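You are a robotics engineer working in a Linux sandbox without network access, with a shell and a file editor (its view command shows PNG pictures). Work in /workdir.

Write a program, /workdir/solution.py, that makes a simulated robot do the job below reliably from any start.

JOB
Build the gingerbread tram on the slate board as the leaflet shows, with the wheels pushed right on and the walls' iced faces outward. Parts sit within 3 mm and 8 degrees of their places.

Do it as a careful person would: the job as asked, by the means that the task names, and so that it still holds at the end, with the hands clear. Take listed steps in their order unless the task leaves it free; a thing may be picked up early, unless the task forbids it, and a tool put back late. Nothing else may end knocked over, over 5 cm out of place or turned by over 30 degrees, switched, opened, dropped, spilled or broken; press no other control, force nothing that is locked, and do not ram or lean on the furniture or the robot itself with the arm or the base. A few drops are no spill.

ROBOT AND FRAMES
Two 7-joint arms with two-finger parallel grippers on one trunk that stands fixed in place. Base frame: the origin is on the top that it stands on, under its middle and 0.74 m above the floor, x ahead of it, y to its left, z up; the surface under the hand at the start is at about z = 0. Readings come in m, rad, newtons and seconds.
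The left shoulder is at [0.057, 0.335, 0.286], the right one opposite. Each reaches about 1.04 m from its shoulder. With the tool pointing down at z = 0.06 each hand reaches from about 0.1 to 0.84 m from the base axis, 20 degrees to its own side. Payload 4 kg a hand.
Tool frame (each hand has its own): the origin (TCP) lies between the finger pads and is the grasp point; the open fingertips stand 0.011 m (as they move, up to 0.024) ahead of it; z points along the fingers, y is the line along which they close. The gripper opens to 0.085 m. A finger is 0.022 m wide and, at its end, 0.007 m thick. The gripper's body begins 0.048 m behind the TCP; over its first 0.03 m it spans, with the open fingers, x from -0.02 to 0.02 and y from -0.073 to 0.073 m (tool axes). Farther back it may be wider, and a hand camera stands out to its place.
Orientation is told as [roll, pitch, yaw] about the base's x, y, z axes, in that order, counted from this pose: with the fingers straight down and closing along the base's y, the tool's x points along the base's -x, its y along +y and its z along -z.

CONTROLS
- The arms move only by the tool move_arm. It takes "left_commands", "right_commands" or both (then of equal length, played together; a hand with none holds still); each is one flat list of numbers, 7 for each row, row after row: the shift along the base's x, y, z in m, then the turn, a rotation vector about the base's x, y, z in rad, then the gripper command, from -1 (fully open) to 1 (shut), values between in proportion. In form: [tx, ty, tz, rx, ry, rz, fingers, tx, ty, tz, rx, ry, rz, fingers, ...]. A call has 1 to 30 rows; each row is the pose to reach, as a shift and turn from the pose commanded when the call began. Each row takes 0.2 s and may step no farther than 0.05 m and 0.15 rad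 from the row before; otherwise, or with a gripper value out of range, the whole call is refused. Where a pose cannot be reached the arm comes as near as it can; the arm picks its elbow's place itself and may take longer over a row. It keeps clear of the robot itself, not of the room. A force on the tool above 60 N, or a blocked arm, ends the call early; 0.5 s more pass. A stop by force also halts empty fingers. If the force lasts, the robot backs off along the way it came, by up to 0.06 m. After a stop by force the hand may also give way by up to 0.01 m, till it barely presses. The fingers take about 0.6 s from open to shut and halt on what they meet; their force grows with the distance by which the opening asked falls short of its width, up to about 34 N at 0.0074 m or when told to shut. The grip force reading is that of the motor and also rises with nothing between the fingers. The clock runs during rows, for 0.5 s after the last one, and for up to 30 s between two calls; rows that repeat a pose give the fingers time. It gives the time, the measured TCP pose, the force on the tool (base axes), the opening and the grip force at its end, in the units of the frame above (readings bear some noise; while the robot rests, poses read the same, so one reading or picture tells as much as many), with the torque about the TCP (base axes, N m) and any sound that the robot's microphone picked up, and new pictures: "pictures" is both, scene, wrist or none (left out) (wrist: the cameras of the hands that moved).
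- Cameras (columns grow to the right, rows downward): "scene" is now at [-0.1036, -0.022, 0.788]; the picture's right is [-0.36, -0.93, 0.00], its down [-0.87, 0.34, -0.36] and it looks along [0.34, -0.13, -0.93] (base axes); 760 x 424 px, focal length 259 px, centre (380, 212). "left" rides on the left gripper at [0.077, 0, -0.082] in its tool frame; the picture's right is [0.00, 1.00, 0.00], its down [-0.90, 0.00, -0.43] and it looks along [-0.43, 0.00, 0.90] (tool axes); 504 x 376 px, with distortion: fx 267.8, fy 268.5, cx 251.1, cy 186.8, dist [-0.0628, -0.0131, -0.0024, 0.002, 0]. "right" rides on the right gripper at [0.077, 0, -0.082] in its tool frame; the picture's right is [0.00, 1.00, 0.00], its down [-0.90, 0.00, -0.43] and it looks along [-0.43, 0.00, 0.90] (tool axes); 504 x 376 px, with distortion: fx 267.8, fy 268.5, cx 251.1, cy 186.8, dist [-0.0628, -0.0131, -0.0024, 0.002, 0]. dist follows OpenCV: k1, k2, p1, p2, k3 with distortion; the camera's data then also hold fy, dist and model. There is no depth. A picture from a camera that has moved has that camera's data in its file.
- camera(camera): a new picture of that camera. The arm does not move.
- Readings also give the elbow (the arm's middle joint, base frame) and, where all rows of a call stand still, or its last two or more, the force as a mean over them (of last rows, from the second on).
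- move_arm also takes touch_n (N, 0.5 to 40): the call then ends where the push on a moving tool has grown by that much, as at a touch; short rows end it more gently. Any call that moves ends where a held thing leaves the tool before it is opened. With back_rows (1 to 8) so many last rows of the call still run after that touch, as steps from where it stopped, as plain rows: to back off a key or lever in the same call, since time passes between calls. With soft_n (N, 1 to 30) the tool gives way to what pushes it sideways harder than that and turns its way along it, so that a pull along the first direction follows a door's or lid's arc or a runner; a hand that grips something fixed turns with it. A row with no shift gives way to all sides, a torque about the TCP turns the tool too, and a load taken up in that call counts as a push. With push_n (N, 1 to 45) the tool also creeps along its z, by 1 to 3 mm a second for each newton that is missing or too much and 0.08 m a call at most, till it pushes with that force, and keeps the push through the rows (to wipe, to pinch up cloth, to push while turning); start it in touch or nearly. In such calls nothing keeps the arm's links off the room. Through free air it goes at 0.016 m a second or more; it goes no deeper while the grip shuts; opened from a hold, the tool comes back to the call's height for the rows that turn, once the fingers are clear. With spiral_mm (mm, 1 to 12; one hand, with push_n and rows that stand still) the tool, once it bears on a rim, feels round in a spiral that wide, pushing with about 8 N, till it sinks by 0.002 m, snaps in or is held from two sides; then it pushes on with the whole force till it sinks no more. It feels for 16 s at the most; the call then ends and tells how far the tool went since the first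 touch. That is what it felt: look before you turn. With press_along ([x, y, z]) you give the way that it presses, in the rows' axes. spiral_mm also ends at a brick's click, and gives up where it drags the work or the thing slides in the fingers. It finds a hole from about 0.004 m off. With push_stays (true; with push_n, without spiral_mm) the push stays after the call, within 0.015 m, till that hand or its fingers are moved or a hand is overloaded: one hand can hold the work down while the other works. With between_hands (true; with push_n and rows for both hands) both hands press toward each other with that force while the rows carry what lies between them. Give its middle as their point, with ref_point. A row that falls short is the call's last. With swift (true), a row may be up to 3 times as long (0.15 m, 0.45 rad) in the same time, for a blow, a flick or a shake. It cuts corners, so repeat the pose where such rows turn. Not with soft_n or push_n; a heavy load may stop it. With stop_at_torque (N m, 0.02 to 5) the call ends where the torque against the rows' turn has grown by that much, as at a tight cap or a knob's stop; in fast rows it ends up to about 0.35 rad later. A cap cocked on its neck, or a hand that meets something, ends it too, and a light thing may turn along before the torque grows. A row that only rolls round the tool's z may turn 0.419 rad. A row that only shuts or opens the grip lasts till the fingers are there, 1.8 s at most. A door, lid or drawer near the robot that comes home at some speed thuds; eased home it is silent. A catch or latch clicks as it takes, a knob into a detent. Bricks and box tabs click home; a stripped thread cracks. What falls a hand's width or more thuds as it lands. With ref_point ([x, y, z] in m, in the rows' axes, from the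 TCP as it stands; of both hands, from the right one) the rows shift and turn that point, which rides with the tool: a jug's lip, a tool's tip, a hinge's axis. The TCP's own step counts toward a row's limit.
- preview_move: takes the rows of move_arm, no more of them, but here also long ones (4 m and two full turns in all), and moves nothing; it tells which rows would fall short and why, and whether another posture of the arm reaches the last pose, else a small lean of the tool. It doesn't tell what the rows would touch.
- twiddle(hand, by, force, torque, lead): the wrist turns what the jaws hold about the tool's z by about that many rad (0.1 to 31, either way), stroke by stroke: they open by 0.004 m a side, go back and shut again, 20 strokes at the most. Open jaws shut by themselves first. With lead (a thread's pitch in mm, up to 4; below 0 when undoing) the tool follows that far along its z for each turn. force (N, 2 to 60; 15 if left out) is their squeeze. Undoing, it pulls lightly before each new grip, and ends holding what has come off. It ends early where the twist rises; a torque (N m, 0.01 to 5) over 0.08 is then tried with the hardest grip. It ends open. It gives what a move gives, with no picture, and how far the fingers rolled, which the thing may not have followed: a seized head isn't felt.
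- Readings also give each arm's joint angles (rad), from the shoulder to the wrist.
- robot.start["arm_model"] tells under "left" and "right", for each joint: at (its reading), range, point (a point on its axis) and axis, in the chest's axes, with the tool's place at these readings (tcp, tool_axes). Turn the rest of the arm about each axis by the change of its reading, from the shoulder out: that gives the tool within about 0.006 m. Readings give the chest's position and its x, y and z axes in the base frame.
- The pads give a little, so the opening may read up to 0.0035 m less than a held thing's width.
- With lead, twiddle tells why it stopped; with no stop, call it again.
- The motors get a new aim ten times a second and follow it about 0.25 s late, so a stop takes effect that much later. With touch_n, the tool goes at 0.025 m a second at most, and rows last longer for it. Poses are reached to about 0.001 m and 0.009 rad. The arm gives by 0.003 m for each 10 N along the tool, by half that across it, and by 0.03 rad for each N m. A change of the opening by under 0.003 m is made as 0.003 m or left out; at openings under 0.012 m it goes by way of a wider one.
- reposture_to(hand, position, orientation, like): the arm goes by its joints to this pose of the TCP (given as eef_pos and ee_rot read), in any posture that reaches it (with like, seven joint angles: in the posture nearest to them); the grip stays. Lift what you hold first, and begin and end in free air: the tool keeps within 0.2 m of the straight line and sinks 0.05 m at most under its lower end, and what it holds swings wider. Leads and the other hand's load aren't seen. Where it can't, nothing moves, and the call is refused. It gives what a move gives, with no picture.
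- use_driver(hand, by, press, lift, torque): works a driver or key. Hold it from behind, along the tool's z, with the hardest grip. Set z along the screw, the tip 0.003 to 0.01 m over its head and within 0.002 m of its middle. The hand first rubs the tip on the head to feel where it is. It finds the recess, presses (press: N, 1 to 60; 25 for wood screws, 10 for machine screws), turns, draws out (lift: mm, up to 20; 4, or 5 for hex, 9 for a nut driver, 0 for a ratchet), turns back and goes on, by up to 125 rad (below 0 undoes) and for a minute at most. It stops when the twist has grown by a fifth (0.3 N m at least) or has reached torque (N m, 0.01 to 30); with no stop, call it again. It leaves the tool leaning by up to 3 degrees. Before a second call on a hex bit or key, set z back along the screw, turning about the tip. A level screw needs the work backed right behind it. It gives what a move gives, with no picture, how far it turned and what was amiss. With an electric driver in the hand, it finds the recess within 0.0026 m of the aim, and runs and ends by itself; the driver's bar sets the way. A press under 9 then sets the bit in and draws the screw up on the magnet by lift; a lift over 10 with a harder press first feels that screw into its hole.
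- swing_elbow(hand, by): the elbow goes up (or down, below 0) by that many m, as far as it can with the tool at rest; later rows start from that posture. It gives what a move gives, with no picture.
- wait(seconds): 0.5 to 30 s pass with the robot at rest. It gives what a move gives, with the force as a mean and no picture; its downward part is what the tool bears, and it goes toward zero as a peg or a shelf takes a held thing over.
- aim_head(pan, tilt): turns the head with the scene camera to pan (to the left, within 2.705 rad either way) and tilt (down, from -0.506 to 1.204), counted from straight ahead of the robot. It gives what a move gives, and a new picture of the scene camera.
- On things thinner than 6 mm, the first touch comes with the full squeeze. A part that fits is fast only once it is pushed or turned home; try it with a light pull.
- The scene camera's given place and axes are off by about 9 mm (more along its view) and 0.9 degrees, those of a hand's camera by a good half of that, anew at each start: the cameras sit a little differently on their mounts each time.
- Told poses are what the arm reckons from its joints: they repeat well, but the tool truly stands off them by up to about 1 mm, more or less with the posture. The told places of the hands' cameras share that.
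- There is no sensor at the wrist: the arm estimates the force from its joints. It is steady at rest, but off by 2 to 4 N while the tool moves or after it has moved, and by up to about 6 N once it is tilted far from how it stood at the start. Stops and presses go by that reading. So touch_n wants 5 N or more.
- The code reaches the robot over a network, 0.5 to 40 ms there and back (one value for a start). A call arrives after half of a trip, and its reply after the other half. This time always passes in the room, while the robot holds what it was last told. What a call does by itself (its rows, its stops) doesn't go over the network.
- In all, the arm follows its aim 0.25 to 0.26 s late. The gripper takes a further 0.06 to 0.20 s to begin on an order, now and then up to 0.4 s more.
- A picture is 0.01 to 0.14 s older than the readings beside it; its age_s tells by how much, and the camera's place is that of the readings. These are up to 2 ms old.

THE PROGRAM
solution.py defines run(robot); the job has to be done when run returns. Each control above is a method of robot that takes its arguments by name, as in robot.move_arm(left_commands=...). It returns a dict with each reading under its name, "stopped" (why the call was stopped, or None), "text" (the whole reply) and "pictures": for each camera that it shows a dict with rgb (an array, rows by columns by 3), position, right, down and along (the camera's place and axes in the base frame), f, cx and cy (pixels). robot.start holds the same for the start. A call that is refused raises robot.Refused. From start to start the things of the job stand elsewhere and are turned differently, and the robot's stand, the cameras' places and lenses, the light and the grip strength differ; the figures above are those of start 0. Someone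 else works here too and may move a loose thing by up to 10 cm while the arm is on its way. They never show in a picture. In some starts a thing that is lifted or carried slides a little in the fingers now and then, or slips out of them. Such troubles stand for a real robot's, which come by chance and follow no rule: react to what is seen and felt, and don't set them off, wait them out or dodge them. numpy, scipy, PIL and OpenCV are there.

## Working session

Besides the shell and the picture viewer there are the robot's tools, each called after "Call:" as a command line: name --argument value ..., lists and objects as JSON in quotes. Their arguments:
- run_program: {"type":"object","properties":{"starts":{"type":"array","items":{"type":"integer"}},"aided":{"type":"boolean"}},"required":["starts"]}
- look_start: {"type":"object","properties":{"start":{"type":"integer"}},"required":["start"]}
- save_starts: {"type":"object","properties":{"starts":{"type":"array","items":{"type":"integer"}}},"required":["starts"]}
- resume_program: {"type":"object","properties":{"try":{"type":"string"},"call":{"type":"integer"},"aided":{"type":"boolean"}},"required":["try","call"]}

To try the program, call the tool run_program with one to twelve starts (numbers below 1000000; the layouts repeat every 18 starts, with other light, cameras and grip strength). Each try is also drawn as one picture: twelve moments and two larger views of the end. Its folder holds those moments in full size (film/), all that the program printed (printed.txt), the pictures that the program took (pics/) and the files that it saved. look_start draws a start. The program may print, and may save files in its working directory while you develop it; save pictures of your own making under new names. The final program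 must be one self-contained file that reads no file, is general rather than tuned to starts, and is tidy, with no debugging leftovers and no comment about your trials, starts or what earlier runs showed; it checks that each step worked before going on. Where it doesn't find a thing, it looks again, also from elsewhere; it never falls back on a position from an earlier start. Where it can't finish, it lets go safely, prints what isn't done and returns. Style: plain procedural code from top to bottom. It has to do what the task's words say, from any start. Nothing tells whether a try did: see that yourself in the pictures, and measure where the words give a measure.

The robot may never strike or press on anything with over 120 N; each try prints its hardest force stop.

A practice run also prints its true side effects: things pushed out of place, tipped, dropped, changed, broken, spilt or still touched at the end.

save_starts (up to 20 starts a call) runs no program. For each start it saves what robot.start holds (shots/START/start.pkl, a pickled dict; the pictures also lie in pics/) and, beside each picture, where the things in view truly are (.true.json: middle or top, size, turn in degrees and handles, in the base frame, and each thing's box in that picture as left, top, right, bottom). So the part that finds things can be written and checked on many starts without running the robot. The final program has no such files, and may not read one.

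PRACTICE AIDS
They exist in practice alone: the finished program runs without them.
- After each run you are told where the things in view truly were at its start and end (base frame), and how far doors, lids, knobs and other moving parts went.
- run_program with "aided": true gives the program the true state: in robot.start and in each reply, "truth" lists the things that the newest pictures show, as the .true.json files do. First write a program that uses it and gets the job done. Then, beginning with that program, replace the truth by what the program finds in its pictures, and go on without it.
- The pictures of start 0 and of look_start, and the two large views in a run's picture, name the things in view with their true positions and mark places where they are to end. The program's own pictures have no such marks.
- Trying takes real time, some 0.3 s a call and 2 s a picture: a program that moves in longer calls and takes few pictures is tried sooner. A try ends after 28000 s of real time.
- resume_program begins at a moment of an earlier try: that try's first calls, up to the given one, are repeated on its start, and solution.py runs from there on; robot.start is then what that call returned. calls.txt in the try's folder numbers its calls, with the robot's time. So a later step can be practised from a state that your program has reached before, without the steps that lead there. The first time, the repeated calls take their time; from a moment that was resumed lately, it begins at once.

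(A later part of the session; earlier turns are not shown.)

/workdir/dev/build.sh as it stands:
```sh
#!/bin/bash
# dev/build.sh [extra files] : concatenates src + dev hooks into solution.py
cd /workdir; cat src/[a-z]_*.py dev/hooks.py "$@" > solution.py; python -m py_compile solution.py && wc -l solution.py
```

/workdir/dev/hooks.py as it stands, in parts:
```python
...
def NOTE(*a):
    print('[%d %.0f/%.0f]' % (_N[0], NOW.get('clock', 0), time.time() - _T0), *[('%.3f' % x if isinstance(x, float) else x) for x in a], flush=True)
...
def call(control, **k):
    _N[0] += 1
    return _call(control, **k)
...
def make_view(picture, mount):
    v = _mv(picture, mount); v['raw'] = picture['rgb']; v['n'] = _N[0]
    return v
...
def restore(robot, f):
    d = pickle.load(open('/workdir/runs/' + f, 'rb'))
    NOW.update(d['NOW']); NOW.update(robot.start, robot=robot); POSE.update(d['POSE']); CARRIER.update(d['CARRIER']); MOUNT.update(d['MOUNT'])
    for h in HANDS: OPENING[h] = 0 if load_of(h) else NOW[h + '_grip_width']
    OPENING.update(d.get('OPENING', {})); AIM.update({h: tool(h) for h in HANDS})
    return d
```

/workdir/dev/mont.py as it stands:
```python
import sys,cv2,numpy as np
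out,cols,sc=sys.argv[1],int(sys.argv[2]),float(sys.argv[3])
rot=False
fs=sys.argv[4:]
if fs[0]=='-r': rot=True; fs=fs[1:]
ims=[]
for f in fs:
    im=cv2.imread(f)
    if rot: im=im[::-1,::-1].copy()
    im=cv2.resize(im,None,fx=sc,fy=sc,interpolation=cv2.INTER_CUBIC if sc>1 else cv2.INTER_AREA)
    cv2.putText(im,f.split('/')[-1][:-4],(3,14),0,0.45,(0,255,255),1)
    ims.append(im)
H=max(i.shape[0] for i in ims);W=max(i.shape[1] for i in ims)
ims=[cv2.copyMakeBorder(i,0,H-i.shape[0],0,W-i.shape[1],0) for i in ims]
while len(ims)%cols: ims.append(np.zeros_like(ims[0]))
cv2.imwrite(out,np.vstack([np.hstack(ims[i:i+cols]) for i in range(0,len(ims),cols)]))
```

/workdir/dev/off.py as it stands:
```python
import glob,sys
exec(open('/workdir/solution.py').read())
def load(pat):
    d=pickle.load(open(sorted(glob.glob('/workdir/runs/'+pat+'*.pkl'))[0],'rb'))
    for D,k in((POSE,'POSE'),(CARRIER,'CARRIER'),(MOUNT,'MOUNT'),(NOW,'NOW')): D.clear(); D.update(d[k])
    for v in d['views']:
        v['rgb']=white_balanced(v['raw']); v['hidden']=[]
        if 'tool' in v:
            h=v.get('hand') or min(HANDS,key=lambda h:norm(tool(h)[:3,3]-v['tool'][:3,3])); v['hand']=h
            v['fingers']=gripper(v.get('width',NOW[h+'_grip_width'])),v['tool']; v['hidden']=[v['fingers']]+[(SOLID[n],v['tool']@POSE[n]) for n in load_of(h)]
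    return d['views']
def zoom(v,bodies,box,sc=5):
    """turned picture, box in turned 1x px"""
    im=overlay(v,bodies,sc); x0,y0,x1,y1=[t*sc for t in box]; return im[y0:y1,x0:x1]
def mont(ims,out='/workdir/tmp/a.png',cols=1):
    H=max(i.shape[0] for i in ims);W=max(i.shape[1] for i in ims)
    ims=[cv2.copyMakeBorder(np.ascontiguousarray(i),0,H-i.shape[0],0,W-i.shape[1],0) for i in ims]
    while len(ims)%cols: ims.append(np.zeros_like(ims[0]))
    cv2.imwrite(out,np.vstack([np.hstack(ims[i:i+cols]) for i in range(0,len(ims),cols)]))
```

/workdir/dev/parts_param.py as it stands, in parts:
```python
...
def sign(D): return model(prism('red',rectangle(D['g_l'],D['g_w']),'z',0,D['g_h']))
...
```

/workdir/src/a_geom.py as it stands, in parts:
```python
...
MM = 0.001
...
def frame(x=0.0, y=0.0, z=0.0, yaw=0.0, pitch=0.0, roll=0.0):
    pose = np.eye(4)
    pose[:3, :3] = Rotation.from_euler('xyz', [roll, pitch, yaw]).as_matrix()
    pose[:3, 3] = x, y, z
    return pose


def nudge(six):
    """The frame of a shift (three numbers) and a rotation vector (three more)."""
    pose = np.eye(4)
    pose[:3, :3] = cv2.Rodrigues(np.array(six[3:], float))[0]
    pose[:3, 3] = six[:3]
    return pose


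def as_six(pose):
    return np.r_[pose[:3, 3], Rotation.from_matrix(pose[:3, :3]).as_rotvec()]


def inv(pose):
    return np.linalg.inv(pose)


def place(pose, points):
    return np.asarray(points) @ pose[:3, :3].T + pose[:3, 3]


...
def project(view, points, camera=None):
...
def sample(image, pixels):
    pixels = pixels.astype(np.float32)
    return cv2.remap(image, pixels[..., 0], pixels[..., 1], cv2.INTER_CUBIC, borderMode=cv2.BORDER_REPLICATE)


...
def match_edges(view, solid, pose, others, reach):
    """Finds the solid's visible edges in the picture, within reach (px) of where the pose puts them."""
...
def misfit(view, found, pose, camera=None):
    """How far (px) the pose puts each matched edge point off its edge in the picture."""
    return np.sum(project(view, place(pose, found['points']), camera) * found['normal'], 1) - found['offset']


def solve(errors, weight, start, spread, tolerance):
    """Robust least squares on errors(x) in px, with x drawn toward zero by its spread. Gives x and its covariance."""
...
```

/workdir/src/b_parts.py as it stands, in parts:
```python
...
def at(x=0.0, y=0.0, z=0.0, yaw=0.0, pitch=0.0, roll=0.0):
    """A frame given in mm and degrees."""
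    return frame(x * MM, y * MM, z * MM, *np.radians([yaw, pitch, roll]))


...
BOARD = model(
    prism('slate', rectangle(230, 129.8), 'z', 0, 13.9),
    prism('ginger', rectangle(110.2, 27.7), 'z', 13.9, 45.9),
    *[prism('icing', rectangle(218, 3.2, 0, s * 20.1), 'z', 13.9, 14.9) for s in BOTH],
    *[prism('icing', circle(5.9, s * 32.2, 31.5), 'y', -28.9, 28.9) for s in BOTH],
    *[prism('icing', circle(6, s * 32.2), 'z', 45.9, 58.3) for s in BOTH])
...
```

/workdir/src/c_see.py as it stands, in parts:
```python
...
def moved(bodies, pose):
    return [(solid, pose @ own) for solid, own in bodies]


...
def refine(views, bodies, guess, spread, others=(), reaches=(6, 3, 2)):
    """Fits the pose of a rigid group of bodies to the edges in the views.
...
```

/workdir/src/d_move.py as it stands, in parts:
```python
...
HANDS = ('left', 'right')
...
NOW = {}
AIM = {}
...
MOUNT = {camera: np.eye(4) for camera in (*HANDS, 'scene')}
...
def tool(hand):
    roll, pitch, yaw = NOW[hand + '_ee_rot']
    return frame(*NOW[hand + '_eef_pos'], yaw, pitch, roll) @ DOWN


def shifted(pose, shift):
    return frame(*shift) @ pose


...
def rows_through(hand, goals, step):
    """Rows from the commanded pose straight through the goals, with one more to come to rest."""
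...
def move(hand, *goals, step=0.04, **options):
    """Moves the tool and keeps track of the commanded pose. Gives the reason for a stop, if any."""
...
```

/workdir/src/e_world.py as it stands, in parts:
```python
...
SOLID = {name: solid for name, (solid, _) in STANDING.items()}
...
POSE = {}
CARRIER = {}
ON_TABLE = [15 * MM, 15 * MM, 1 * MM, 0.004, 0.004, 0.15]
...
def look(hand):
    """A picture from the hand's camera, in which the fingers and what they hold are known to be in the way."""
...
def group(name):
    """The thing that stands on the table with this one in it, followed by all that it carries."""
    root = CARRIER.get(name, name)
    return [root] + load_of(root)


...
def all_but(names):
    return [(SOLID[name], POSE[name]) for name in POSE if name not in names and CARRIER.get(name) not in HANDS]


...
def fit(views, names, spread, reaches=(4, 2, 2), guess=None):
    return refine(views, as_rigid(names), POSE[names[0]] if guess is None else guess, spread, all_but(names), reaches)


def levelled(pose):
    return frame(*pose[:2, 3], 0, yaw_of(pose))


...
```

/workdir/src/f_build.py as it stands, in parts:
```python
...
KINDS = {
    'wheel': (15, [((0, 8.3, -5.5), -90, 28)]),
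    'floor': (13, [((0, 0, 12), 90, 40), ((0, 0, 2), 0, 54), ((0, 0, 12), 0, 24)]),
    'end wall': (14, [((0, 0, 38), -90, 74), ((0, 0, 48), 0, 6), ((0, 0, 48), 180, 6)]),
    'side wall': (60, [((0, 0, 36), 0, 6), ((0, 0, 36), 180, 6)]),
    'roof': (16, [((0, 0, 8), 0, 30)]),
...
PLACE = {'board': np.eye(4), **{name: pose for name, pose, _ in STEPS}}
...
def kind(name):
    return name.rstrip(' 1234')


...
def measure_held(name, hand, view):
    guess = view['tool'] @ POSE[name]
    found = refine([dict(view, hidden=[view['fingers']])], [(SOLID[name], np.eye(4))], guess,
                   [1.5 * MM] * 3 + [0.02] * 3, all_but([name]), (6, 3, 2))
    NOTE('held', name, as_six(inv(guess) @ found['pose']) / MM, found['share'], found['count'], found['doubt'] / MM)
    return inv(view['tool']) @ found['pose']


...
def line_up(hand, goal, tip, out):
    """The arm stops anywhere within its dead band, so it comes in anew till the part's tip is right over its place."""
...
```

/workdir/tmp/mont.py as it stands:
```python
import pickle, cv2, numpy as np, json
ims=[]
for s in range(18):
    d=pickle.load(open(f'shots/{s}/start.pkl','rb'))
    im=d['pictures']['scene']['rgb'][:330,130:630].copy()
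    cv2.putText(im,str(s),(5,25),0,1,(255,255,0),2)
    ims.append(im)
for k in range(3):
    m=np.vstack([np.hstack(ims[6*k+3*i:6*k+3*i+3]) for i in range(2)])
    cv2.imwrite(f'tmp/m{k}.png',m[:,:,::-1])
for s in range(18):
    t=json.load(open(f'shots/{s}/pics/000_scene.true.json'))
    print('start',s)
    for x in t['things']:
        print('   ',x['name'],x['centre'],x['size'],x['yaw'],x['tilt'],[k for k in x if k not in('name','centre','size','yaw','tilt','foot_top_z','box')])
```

```bash
cd /workdir && cat > tmp/f6.py <<'E'
exec(open('/workdir/dev/off.py').read())
for f in sorted(glob.glob('/workdir/runs/017_start0/s*.pkl')):
    V=load(f[len('/workdir/runs/'):-4]); o=f[-26:-4]
    if 'pick' in f: continue
    for v in V:
        r=fit([v],['board'],[3*MM]*3+[0.01]*3)
        o+=' | %s h%.0f %s %.2f'%(v['hand'][0],v['camera'][2,3]/MM,r['pose'][:3,3]/MM,r['share'])
    print(o)
E
python tmp/f6.py; cat runs/017_start0/pics/0*_right.json | head -c 700; for s in 0 1 2 3; do python -c "
import json;d=json.load(open('/workdir/shots/$s/pics/000_left.json'));print(d)"; done
```

```text
rt0/s051_wheel_1_place | r h172 [374.55 -52.64   0.83] 0.97 | r h172 [374.67 -52.99   0.37] 0.94 | r h122 [374.51 -52.83   0.65] 0.67
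rt0/s057_wheel_1_check | r h182 [374.87 -52.48   0.28] 0.91
rt0/s075_wheel_2_place | r h172 [374.42 -52.74   0.23] 0.97 | r h172 [375.1  -53.27   1.07] 0.90 | r h122 [374.18 -52.87   0.57] 0.72
rt0/s083_wheel_2_check | r h182 [374.7  -52.77   0.5 ] 0.94
rt0/s101_wheel_3_place | r h172 [374.6  -52.99   0.45] 0.83 | r h172 [374.52 -52.65   0.44] 0.97 | r h119 [374.79 -52.84   0.67] 0.71
rt0/s111_wheel_3_check | r h180 [374.46 -52.81   0.01] 0.95
rt0/s129_wheel_4_place | r h171 [374.91 -52.38   0.23] 0.87 | r h172 [374.36 -52.04   0.67] 0.83 | r h120 [375.06 -52.43   0.85] 0.66
rt0/s135_wheel_4_check | r h181 [374.48 -52.32   0.27] 0.97
tart0/s154_floor_place | l h232 [375.4  -54.81   0.69] 0.97 | l h231 [375.5  -54.6    0.51] 0.97 | l h186 [375.36 -54.75   0.29] 0.97
tart0/s161_floor_check | l h238 [375.68 -54.64  -0.09] 0.98
/s179_end_wall_1_place | l h262 [375.99 -54.71   1.04] 0.99 | l h261 [377.25 -55.13   3.4 ] 0.92 | l h215 [375.95 -54.63   0.16] 1.00
/s189_end_wall_1_check | l h267 [376.18 -54.62  -0.1 ] 0.99
/s208_end_wall_2_place | r h251 [375.17 -52.46   1.22] 0.93 | r h250 [374.65 -52.16   0.88] 0.99 | r h201 [374.91 -52.37   0.22] 0.97
/s214_end_wall_2_check | r h242 [374.81 -52.57   0.28] 0.97
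s232_side_wall_1_place | r h303 [374.58 -52.5   -0.33] 1.00 | r h303 [374.54 -52.03   0.  ] 0.96 | r h253 [374.46 -52.47   0.04] 0.99
s239_side_wall_1_check | r h279 [374.51 -52.23   0.03] 0.96
s257_side_wall_2_place | r h304 [375.09 -52.38  -0.75] 0.98 | r h304 [375.09 -52.67   0.45] 1.00 | r h254 [374.66 -53.08  -0.47] 0.92
s265_side_wall_2_check | r h248 [374.72 -53.    -0.48] 0.97
{"position": [0.3483, -0.1715, 0.4248], "right": [0.0003, 1.0, 0.0008], "down": [0.9024, -0.0006, 0.431], "along": [0.431, 0.0006, -0.9024], "f": 267.8, "cx": 251.1, "cy": 186.8, "fy": 268.5, "dist": [-0.0628, -0.0131, -0.0024, 0.002, 0], "model": "radial", "age_s": 0.025}{"position": [0.3681, -0.1451, 0.3595], "right": [-0.9974, 0.0724, -0.0019], "down": [0.0647, 0.9017, 0.4275], "along": [0.0327, 0.4262, -0.9041], "f": 267.8, "cx": 251.1, "cy": 186.8, "fy": 268.5, "dist": [-0.0628, -0.0131, -0.0024, 0.002, 0], "model": "radial", "age_s": 0.035}{"position": [0.2635, -0.0701, 0.2595], "right": [-0.1016, 0.9949, 0.0023], "down": [0.8974, 0.0907, 0.4319], "along": [0.4294, 0.0459, -0.9019], "f{'position': [0.3346, 0.2057, 0.3547], 'right': [0.0013, 1.0, -0.0016], 'down': [0.9021, -0.0005, 0.4317], 'along': [0.4317, -0.002, -0.9021], 'f': 267.8, 'cx': 251.1, 'cy': 186.8, 'fy': 268.5, 'dist': [-0.0628, -0.0131, -0.0024, 0.002, 0], 'model': 'radial', 'age_s': 0.039}
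{'position': [0.3826, 0.2907, 0.3961], 'right': [0.0008, 1.0, -0.0005], 'down': [0.9021, -0.0005, 0.4316], 'along': [0.4316, -0.0009, -0.9021], 'f': 267.8, 'cx': 251.1, 'cy': 186.8, 'fy': 268.5, 'dist': [-0.0628, -0.0131, -0.0024, 0.002, 0], 'model': 'radial', 'age_s': 0.026}
{'position': [0.3679, 0.117, 0.4096], 'right': [0.0001, 1.0, 0.0017], 'down': [0.9037, -0.0009, 0.4282], 'along': [0.4282, 0.0015, -0.9037], 'f': 267.8, 'cx': 251.1, 'cy': 186.8, 'fy': 268.5, 'dist': [-0.0628, -0.0131, -0.0024, 0.002, 0], 'model': 'radial', 'age_s': 0.047}
{'position': [0.3563, 0.1541, 0.3678], 'right': [0.0001, 1.0, -0.0006], 'down': [0.9025, 0.0001, 0.4305], 'along': [0.4305, -0.0005, -0.9025], 'f': 267.8, 'cx': 251.1, 'cy': 186.8, 'fy': 268.5, 'dist': [-0.0628, -0.0131, -0.0024, 0.002, 0], 'model': 'radial', 'age_s': 0.036}
```

```bash
cd /workdir && cat > tmp/f7.py <<'E'
exec(open('/workdir/dev/off.py').read())
import json
def lensfit(items,B0,label):
  for free in ([0,0,0,0,0],[1,0,0,0,0],[1,1,1,1,1]):
    def errors(x):
        out=[]
        for i,(v,f) in enumerate(items):
            L=v['lens'].copy(); L[0,0]*=1+x[12]; L[1,1]*=1+x[12]+x[16]; L[0,2]+=x[13]*1000; L[1,2]+=x[14]*1000; d=v['dist'].copy(); d[0]+=x[15]
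            out.append(misfit(dict(v,lens=L,dist=d),f,B0@nudge(x[6:12]),v['told']@nudge(x[:6])@nudge(x[17+6*i:][:6])))
        return np.concatenate(out)
    spread=np.r_[[6*MM]*3,[0.012]*3,20*MM,20*MM,0.02*MM,0.002,0.002,0.1,np.array([0.02,0.003,0.003,0.02,0.01])*free+1e-9,([0.15*MM]*3+[0.0006]*3)*len(items)]
    x=np.zeros(len(spread)); w=np.concatenate([f['weight'] for v,f in items])
    for tol in (20,1.0): x,C=solve(errors,w,x,spread,tol)
    print(label,'med %.3f'%np.median(abs(errors(x))),'mount',x[:6]/MM,'lens',x[12:17]/MM,'+-',np.sqrt(np.diag(C))[12:17]/MM,'per view',x[17:].reshape(-1,6).std(0)/MM)
for hand in HANDS:
    items=[]
    for f in sorted(glob.glob('/workdir/runs/017_start0/s*.pkl')):
        if 'pick' in f: continue
        V=load(f[len('/workdir/runs/'):-4])
        for v in V:
            if v['hand']!=hand: continue
            r=fit([v],['board'],[3*MM]*3+[0.01]*3)
            items.append((v,match_edges(v,BOARD,r['pose'],all_but(['board'])+v['hidden'],2)))
    B=levelled(POSE['board'])
    V=load('017_start0/s039')
    for j in sorted(glob.glob('/workdir/runs/017_start0/pics/0[0-3]*_%s.json'%hand))[1:5]:
        p=json.load(open(j)); p['rgb']=cv2.imread(j[:-4]+'png')[:,:,::-1]; v=make_view(p,MOUNT[hand])
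        r=refine([v],[(BOARD,np.eye(4))],B,[5*MM]*3+[0.02]*3); items.append((v,match_edges(v,BOARD,r['pose'],[],2)))
    lensfit(items,B,hand+str(len(items)))
    lensfit(items[-4:],B,hand+' 4')
E
python tmp/f7.py; for s in 0 1 2 3 4; do python -c "
import json;d=json.load(open('/workdir/shots/$s/pics/000_scene.json'));print(d['f'],d['cx'],d['cy'],d['position'])"; done
```

```text
left12 med 0.167 mount [-2.28 -1.41 -5.06 -2.69  2.55 -4.8 ] lens [-0. -0.  0. -0.  0.] +- [0. 0. 0. 0. 0.] per view [0.09 0.06 0.18 0.32 0.32 0.33]
left12 med 0.167 mount [-2.26 -1.25 -4.11 -2.09  2.46 -4.53] lens [-3.77 -0.    0.   -0.    0.  ] +- [1.42 0.   0.   0.   0.  ] per view [0.08 0.06 0.16 0.28 0.3  0.33]
left12 med 0.168 mount [-2.54 -1.13 -4.31 -4.87  1.08 -4.66] lens [-3.33 -0.69  0.92 -1.17  0.66] +- [1.48 0.31 0.43 0.81 0.4 ] per view [0.07 0.06 0.18 0.29 0.32 0.37]
left 4 med 0.141 mount [-1.67 -1.23 -5.3  -2.01 -0.36 -0.65] lens [ 0. -0.  0.  0. -0.] +- [0. 0. 0. 0. 0.] per view [0.01 0.03 0.06 0.18 0.11 0.28]
left 4 med 0.141 mount [-1.69 -1.3  -5.95 -2.27 -0.3  -0.7 ] lens [ 2.38 -0.    0.    0.   -0.  ] +- [2.73 0.   0.   0.   0.  ] per view [0.02 0.03 0.05 0.18 0.14 0.29]
left 4 med 0.140 mount [-1.86 -0.43 -6.1  -5.49 -1.63 -0.82] lens [ 2.49 -0.55  1.68  1.97 -2.05] +- [2.76 0.53 0.7  2.36 0.63] per view [0.01 0.04 0.05 0.17 0.11 0.32]
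right29 med 0.243 mount [ 1.04  1.61 10.79 -3.95 -3.17 -1.72] lens [-0. -0. -0. -0.  0.] +- [0. 0. 0. 0. 0.] per view [0.15 0.17 0.13 0.45 0.45 0.41]
right29 med 0.244 mount [ 1.03  1.68 11.48 -3.64 -3.09 -1.81] lens [-3.37 -0.    0.   -0.    0.  ] +- [0.55 0.   0.   0.   0.  ] per view [0.14 0.18 0.12 0.49 0.51 0.41]
right29 med 0.245 mount [ 0.73  1.76 11.49 -4.48 -4.36 -2.22] lens [-3.65 -0.75  0.37 -0.09  0.7 ] +- [0.68 0.2  0.21 0.31 0.22] per view [0.15 0.17 0.11 0.46 0.52 0.4 ]
right 4 med 0.137 mount [-0.57  4.46 11.48 -2.94 -0.56 -2.29] lens [ 0. -0. -0. -0. -0.] +- [0. 0. 0. 0. 0.] per view [0.02 0.04 0.08 0.07 0.18 0.19]
right 4 med 0.138 mount [-0.74  4.45 11.36 -3.05 -0.44 -2.52] lens [ 0.48 -0.   -0.   -0.   -0.  ] +- [3.37 0.   0.   0.   0.  ] per view [0.02 0.04 0.08 0.07 0.18 0.19]
right 4 med 0.138 mount [ 1.01  5.24 11.51 -4.68 -4.88  1.64] lens [ 0.04 -0.96  1.1  -0.69 -2.27] +- [3.51 0.87 1.36 3.87 1.38] per view [0.02 0.03 0.07 0.05 0.18 0.15]
259.2 380.0 212.0 [-0.1036, -0.022, 0.788]
274.4 380.0 212.0 [-0.0918, -0.0019, 0.7939]
334.8 380.0 212.0 [-0.0948, -0.0073, 0.7918]
326.3 380.0 212.0 [-0.0956, 0.0148, 0.7922]
339.3 380.0 212.0 [-0.0908, 0.0057, 0.7878]
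```

```bash
cd /workdir && tail -8 runs/017_start0/calls.txt | cut -c1-420; sed -n '155,159p' runs/017_start0/calls.txt | cut -c1-300
```

```text
302 568.7 s move_arm
303 570.7 s move_arm
304 572.7 s reposture_to
305 572.7 s preview_move
306 573.8 s move_arm
307 573.8 s camera
308 578.8 s move_arm
309 578.8 s camera
155 313.6 s preview_move
156 315.1 s move_arm
157 315.1 s camera
158 316.5 s move_arm
159 316.5 s camera
```

```bash
cd /workdir && cat > tmp/l2.py <<'E'
exec(open('/workdir/dev/off.py').read())
import json
L=frame(0.681,0.042,0,np.radians(-85+90))
ims=[]
for n in ('002',):
    p=json.load(open('/workdir/runs/003_start15/pics/%s_right.json'%n)); p['rgb']=cv2.imread('/workdir/runs/003_start15/pics/%s_right.png'%n)[:,:,::-1]; v=make_view(p,np.eye(4))
    for tilt in (20,):
        S=L@at(-96.5,0,0,0,tilt)
        g=np.stack(np.meshgrid([0],np.arange(230,-230,-0.5),np.arange(300,-10,-0.5),indexing='ij'),-1)[0].transpose(1,0,2)*MM
        im=sample(p['rgb'].astype(np.float32),project(v,place(S,g)))[:,:,::-1].clip(0,255).astype(np.uint8).copy()
        for y in range(-200,201,50): cv2.line(im,(460-2*y,0),(460-2*y,620),(255,0,255),1); cv2.putText(im,str(y),(460-2*y,12),0,0.4,(255,0,0))
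        for z in range(0,301,50): cv2.line(im,(0,600-2*z),(920,600-2*z),(255,0,255),1); cv2.putText(im,str(z),(0,600-2*z),0,0.4,(255,0,0))
        ims.append(im)
mont(ims)
E
python tmp/l2.py;  python dev/mont.py tmp/b.png 2 1 shots/{2,6,10,17}/pics/000_scene.png
```

```text
(no output)
```

View /workdir/tmp/a.png

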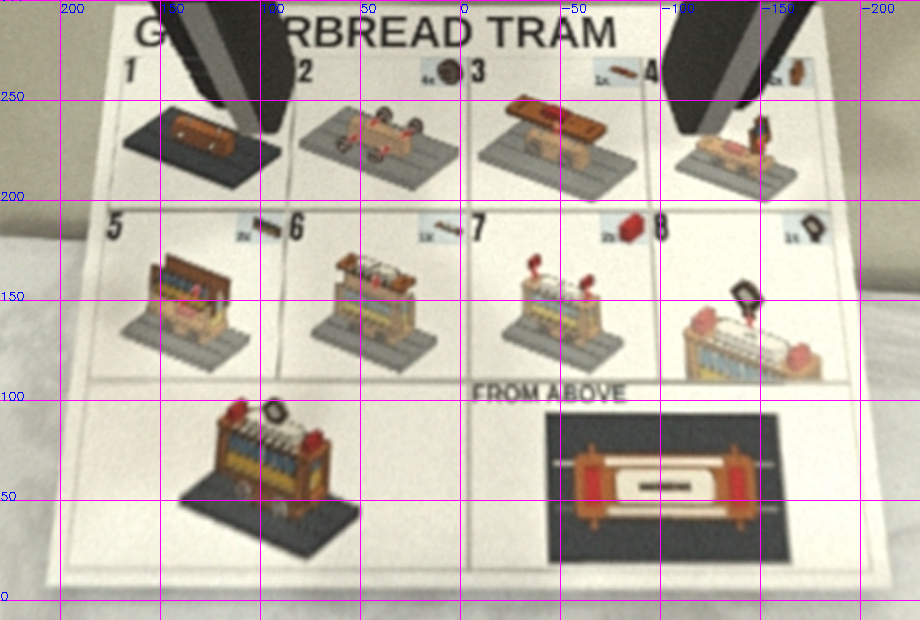

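View /workdir/tmp/b.png

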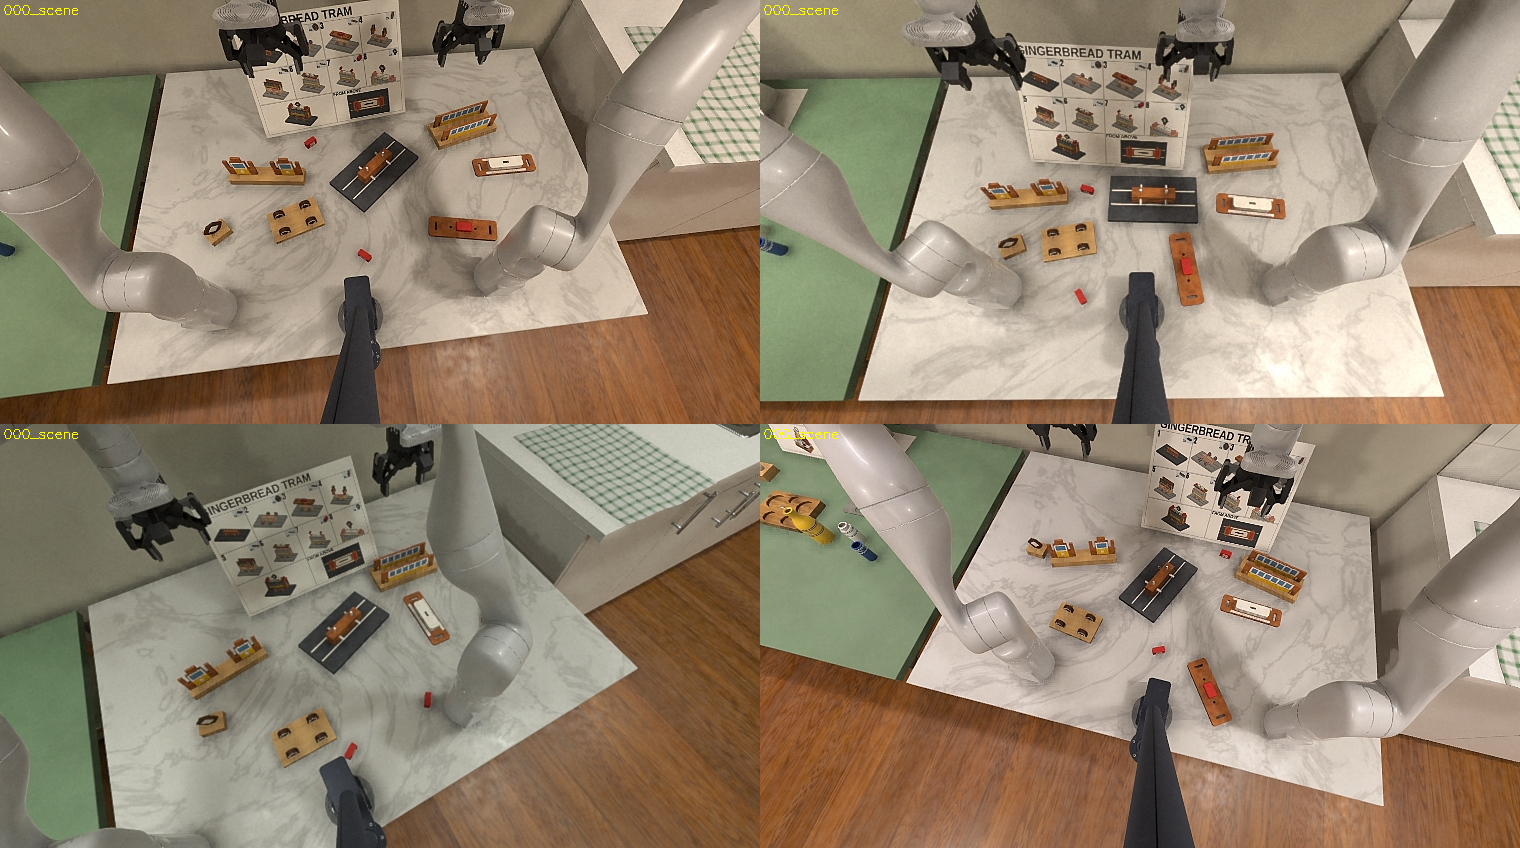

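```bash
cd /workdir && sed -i 's/for tilt in (20,)/for tilt in (35,)/; s/np.arange(300,-10,-0.5)/np.arange(340,-10,-0.5)/; s/600-2\*z/680-2*z/g; s/,620)/,700)/' tmp/l2.py && python tmp/l2.py
```

```text
(no output)
```

View /workdir/tmp/a.png

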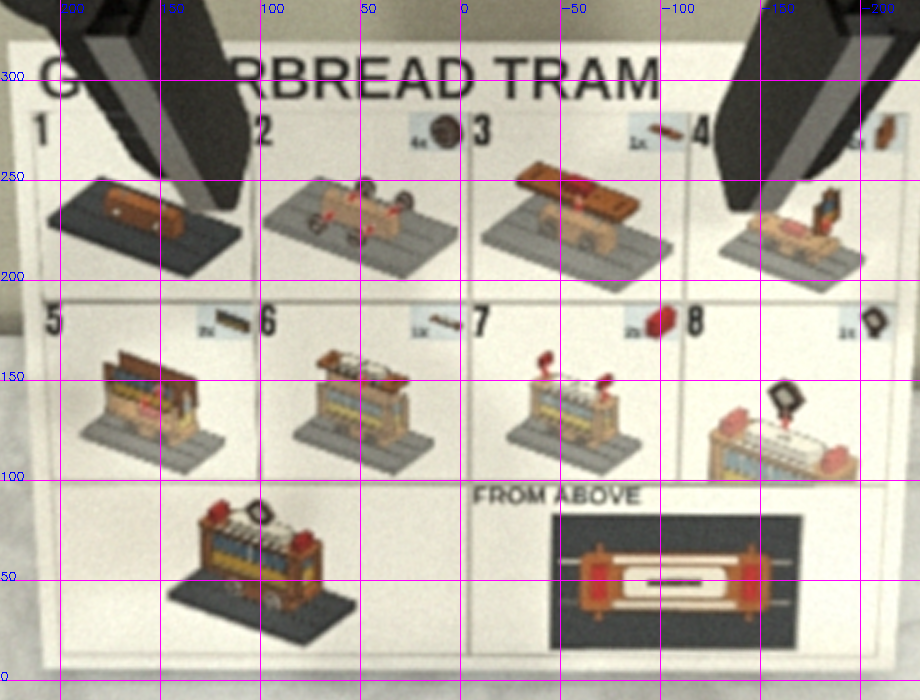

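```bash
cd /workdir && sed -i 's/for tilt in (35,)/for tilt in (30,)/; s/at(-96.5,0,0,0,tilt)/at(-92,-4,0,0,tilt)/' tmp/l2.py && python tmp/l2.py
```

```text
(no output)
```

View /workdir/tmp/a.png

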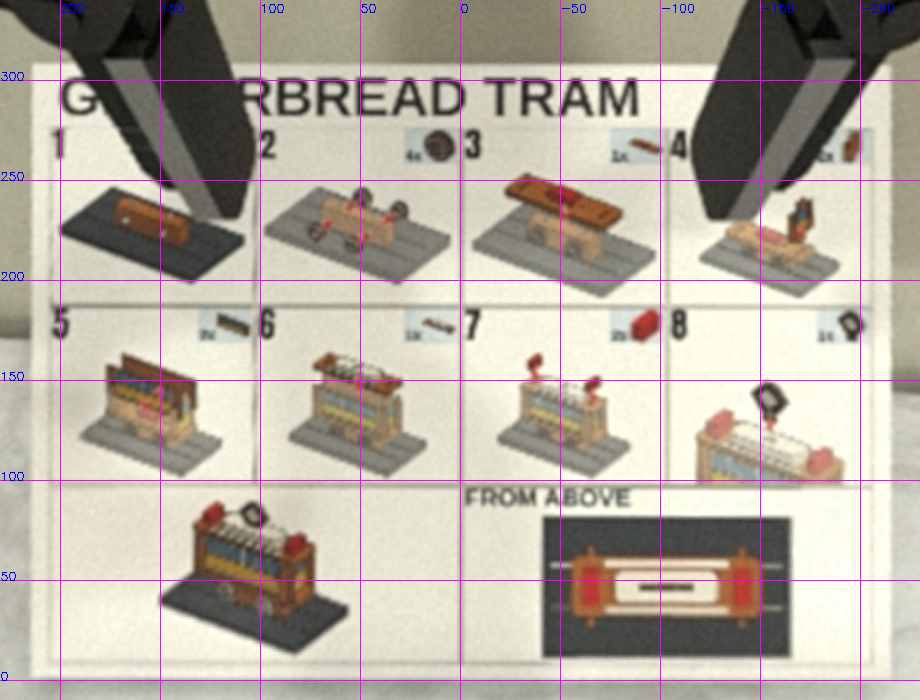

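```bash
cd /workdir && cat > tmp/f8.py <<'E'
exec(open('/workdir/dev/off.py').read())
for f in sorted(glob.glob('/workdir/runs/017_start0/s*place.pkl'))+sorted(glob.glob('/workdir/runs/01[1-6]*/s*place.pkl')):
    V=load(f[len('/workdir/runs/'):-4]); name=[n for n in CARRIER if CARRIER[n] in HANDS][0]
    t=V[-1]['tool']; W=[]
    for v in V:
        c=t@inv(v['tool']); W.append(dict(v,camera=c@v['camera'],hidden=moved([v['fingers']]+all_but([name]),c)))
    o=''
    for U in [W]+[[w] for w in W]:
        r=refine(U,[(SOLID[name],np.eye(4))],t@POSE[name],[2*MM]*3+[0.03]*3,[],(4,2,2))
        H=inv(t)@r['pose']; k=np.argmax(abs(H[1,:3])); ax=H[:3,k]*np.sign(H[1,k])
        c=place(H,[0,0,(inv(H)@[0,0,0.012,1])[2]])
        o+=' | y %.2f yaw %.1f roll %.1f'%(c[1]/MM,-ax[0]/MM,ax[2]/MM)
    print(f[-34:-10],CARRIER[name][0],o)
E
python tmp/f8.py
```

```text
/017_start0/s051_wheel_1 r  | y -0.85 yaw 0.8 roll 1.4 | y -0.79 yaw 1.8 roll -0.3 | y -1.02 yaw 1.4 roll 0.2 | y -0.71 yaw 0.8 roll -0.8
/017_start0/s075_wheel_2 r  | y -0.99 yaw 4.6 roll 7.3 | y -1.06 yaw 5.9 roll 6.1 | y -0.80 yaw 8.2 roll -0.2 | y -1.16 yaw 5.8 roll 2.2
/017_start0/s101_wheel_3 r  | y 1.22 yaw 5.9 roll -3.5 | y 1.24 yaw 6.8 roll -1.4 | y 1.28 yaw 6.3 roll -1.0 | y 1.13 yaw 0.9 roll -0.5
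/017_start0/s129_wheel_4 r  | y 1.34 yaw -2.3 roll -3.0 | y 1.26 yaw -4.0 roll -5.9 | y 1.45 yaw -2.7 roll -5.4 | y 1.22 yaw -2.0 roll -5.2
ns/017_start0/s154_floor l  | y -0.28 yaw -1.7 roll -0.2 | y -0.73 yaw -7.2 roll -8.6 | y 0.20 yaw 1.9 roll 4.7 | y -0.45 yaw -2.7 roll -2.2
7_start0/s179_end_wall_1 l  | y -0.58 yaw -1.6 roll 0.5 | y -0.75 yaw -7.7 roll 2.4 | y -0.56 yaw 9.9 roll 1.8 | y -0.39 yaw 0.8 roll 3.1
7_start0/s208_end_wall_2 r  | y -0.46 yaw 6.0 roll 7.7 | y -0.37 yaw 7.3 roll 9.7 | y -0.45 yaw 8.3 roll 6.8 | y -0.52 yaw 3.1 roll 7.1
_start0/s232_side_wall_1 r  | y -0.32 yaw -5.0 roll 30.2 | y -0.41 yaw -3.4 roll 30.4 | y -0.14 yaw -11.2 roll 25.0 | y -0.09 yaw -8.8 roll 26.8
_start0/s257_side_wall_2 r  | y 0.82 yaw -6.3 roll 33.2 | y 0.23 yaw 3.4 roll 48.1 | y 0.77 yaw -3.3 roll 19.5 | y 0.46 yaw -5.2 roll 23.8
/013_start0/s052_wheel_1 r  | y -1.21 yaw 5.8 roll 11.5 | y -1.33 yaw 1.9 roll 7.2 | y -1.21 yaw 0.9 roll 6.3 | y -1.14 yaw 2.0 roll 4.5
/013_start0/s080_wheel_2 r  | y -1.19 yaw -1.1 roll -0.3 | y -1.15 yaw -1.6 roll -1.2 | y -1.27 yaw -0.9 roll 0.8 | y -1.12 yaw -1.0 roll 0.5
```

```bash
cd /workdir && cat > tmp/f9.py <<'E'
exec(open('/workdir/dev/off.py').read())
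V=load('017_start0/s154'); name='floor'
ims=[]
for v in V[:2]:
    p=v['tool']@POSE[name]; f=match_edges(v,SOLID[name],p,[v['fingers']]+all_but([name]),3); e=misfit(v,f,p); px=project(v,place(p,f['points']))
    im=cv2.resize(v['raw'][:,:,::-1].copy(),None,fx=3,fy=3,interpolation=cv2.INTER_CUBIC)
    for q,n,ee in zip(px,f['normal'],e):
        a=(q+0.5)*3-0.5; b=a-n*ee*30; cv2.line(im,tuple(np.round(a).astype(int)),tuple(np.round(b).astype(int)),(255,255,0),1)
    ims.append(im[::-1,::-1][130:600])
mont(ims)
E
python tmp/f9.py
```

```text
(no output)
```

View /workdir/tmp/a.png

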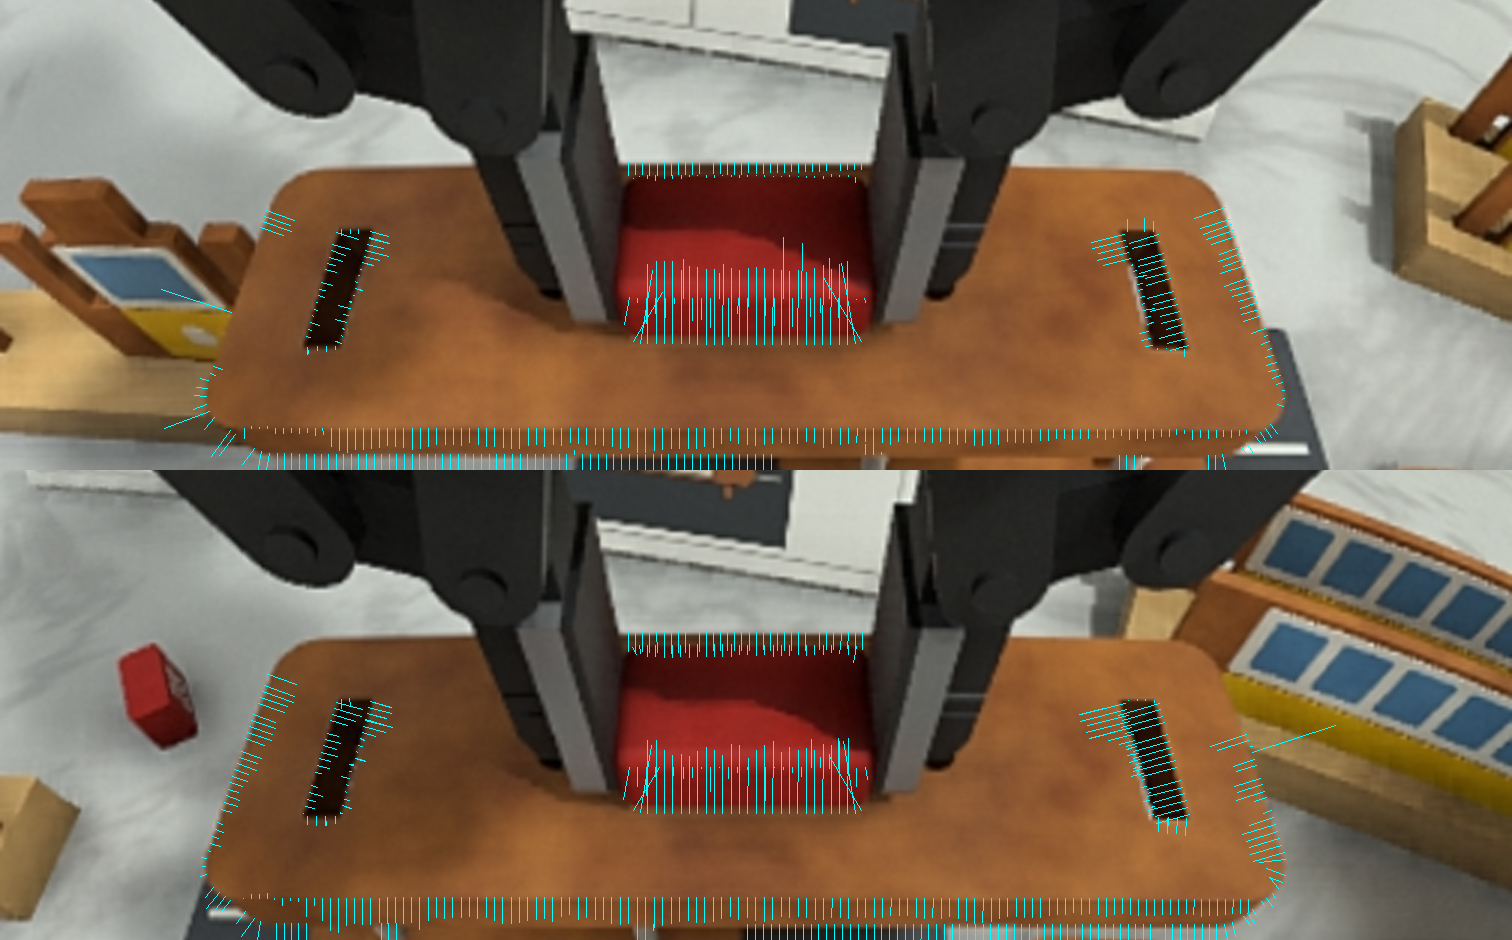

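```bash
cd /workdir && cat > tmp/f9.py <<'E'
exec(open('/workdir/dev/off.py').read())
V=load(sys.argv[1]); name=[n for n in CARRIER if CARRIER[n] in HANDS][0]
t=V[-1]['camera']; W=[]
for v in V:
    c=t@inv(v['camera']); W.append(dict(v,camera=t,hidden=moved([v['fingers']]+all_but([name]),c)))
p=refine(W,[(SOLID[name],np.eye(4))],V[-1]['tool']@POSE[name],[2*MM]*3+[0.03]*3,[],(6,3,2,2))['pose']
ims=[]
for v in W[:2]:
    f=match_edges(v,SOLID[name],p,v['hidden'],3); e=misfit(v,f,p); px=project(v,place(p,f['points']))
    im=cv2.resize(v['raw'][:,:,::-1].copy(),None,fx=3,fy=3,interpolation=cv2.INTER_CUBIC)
    for q,n,ee in zip(px,f['normal'],e):
        a=(q+0.5)*3-0.5; b=a-n*ee*30; cv2.line(im,tuple(np.round(a).astype(int)),tuple(np.round(b).astype(int)),(255,255,0),1)
    ims.append(im[::-1,::-1][int(sys.argv[2]):int(sys.argv[3])])
mont(ims)
E
python tmp/f9.py 017_start0/s154 260 640
```

```text
(no output)
```

View /workdir/tmp/a.png

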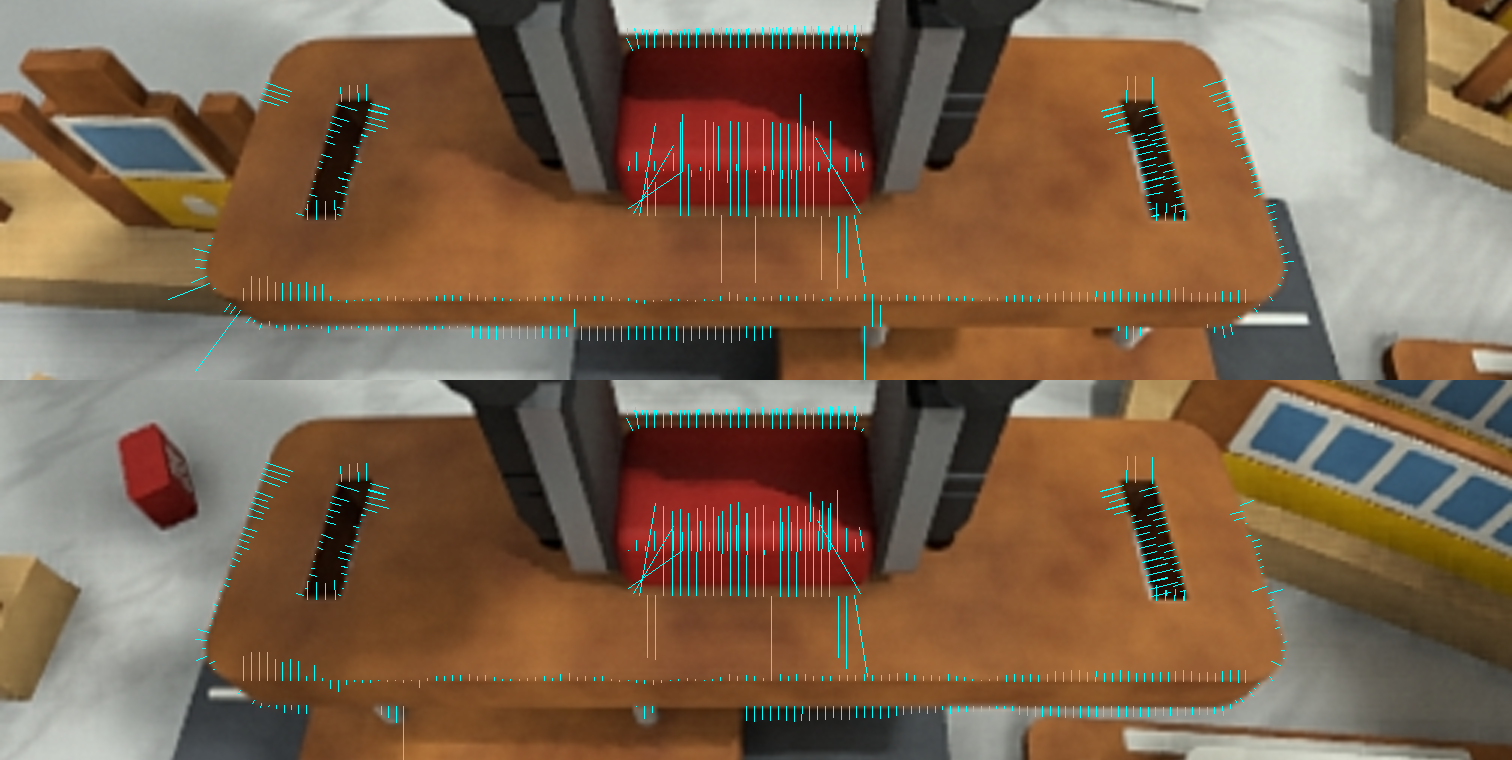

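```bash
cd /workdir && grep camera runs/017_start0/calls.txt | awk '{printf "%s:%s ",$1,$2}'; cat > dev/x1.py <<'E'
def feel(hand, out, mm=2.5, force=10):
    return call('move_arm', **rows_through(hand, [AIM[hand]], 1), push_n=force, spiral_mm=mm, press_along=(-out).tolist())
def trial(name, hand, home, offs, mode='spiral'):
    depth = KINDS[kind(name)][0] * MM
    R = POSE['board'][:3, :3]
    out = R @ PLACE[name][:3, 1 if kind(name) == 'wheel' else 2]
    tip = place(POSE[name], [0, 0, SOLID[name]['low'][2] * (kind(name) != 'wheel')])
    def where(): return R.T @ (place(tool(hand), tip) - place(home, tip)) / MM
    for off in offs:
        h = shifted(home, R @ np.array(off) * MM)
        line_up(hand, shifted(h, out * (depth + 2 * MM)), tip, out)
        w0 = where()
        s = move(hand, shifted(AIM[hand], -out * (depth + 4 * MM)), step=0.001, touch_n=8)
        NOTE('off', off, 'start', w0, 'end', where(), NOW[hand + '_ft_force'])
        if (tool(hand) - home)[:3, 3] @ out > 2 * MM:
            t = NOW['clock']; s = feel(hand, out)
            NOTE('   spiral', where(), NOW[hand + '_ft_force'], '%.1fs' % (NOW['clock'] - t), s, '|', NOW['text'][:260].split('\n')[0])
            AIM[hand] = tool(hand)
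        move(hand, shifted(AIM[hand], out * (depth + 4 * MM - (AIM[hand] - home)[:3, 3] @ out)), step=0.003)
        v = look(hand); measure_held(name, hand, v); r = fit([v], group('board'), ON_TABLE); NOTE('   board', as_six(inv(POSE['board']) @ r['pose']) / MM)
def run(robot):
    d = restore(robot, '017_start0/s154_floor_place.pkl'); name, hand = 'floor', 'left'
    POSE[name] = measure_held(name, hand, look(hand))
    home = POSE['board'] @ PLACE[name] @ inv(POSE[name])
    trial(name, hand, home, [(0, 0, 0), (0, 0.7, 0), (0, -0.7, 0), (0.7, 0, 0), (-0.7, 0, 0), (2, 1, 0), (-1, -2, 0)])
E
dev/build.sh dev/x1.py
```

```text
7:28.6 11:44.5 16:51.9 21:61.3 27:73.6 31:89.3 36:96.7 41:106.1 46:113.8 48:115.2 57:130.9 59:132.6 61:134.3 67:144.1 72:154.2 74:155.6 83:171.4 85:173.0 87:174.7 95:187.0 100:195.4 102:196.8 111:219.5 113:221.0 115:222.8 125:237.0 130:254.5 132:255.9 141:279.0 143:280.6 145:282.5 151:292.6 157:315.1 159:316.5 168:333.4 170:335.3 172:337.1 179:346.1 184:365.0 186:366.2 195:386.9 197:388.6 199:390.4 209:403.2 215:421.8 217:423.0 226:437.6 228:439.2 230:441.1 236:450.7 241:462.7 243:464.2 252:482.9 254:484.8 256:486.7 263:498.1 268:510.2 270:511.6 279:524.2 281:528.1 283:530.1 291:545.5 296:561.2 298:562.6 307:573.8 309:578.8 971 solution.py
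```

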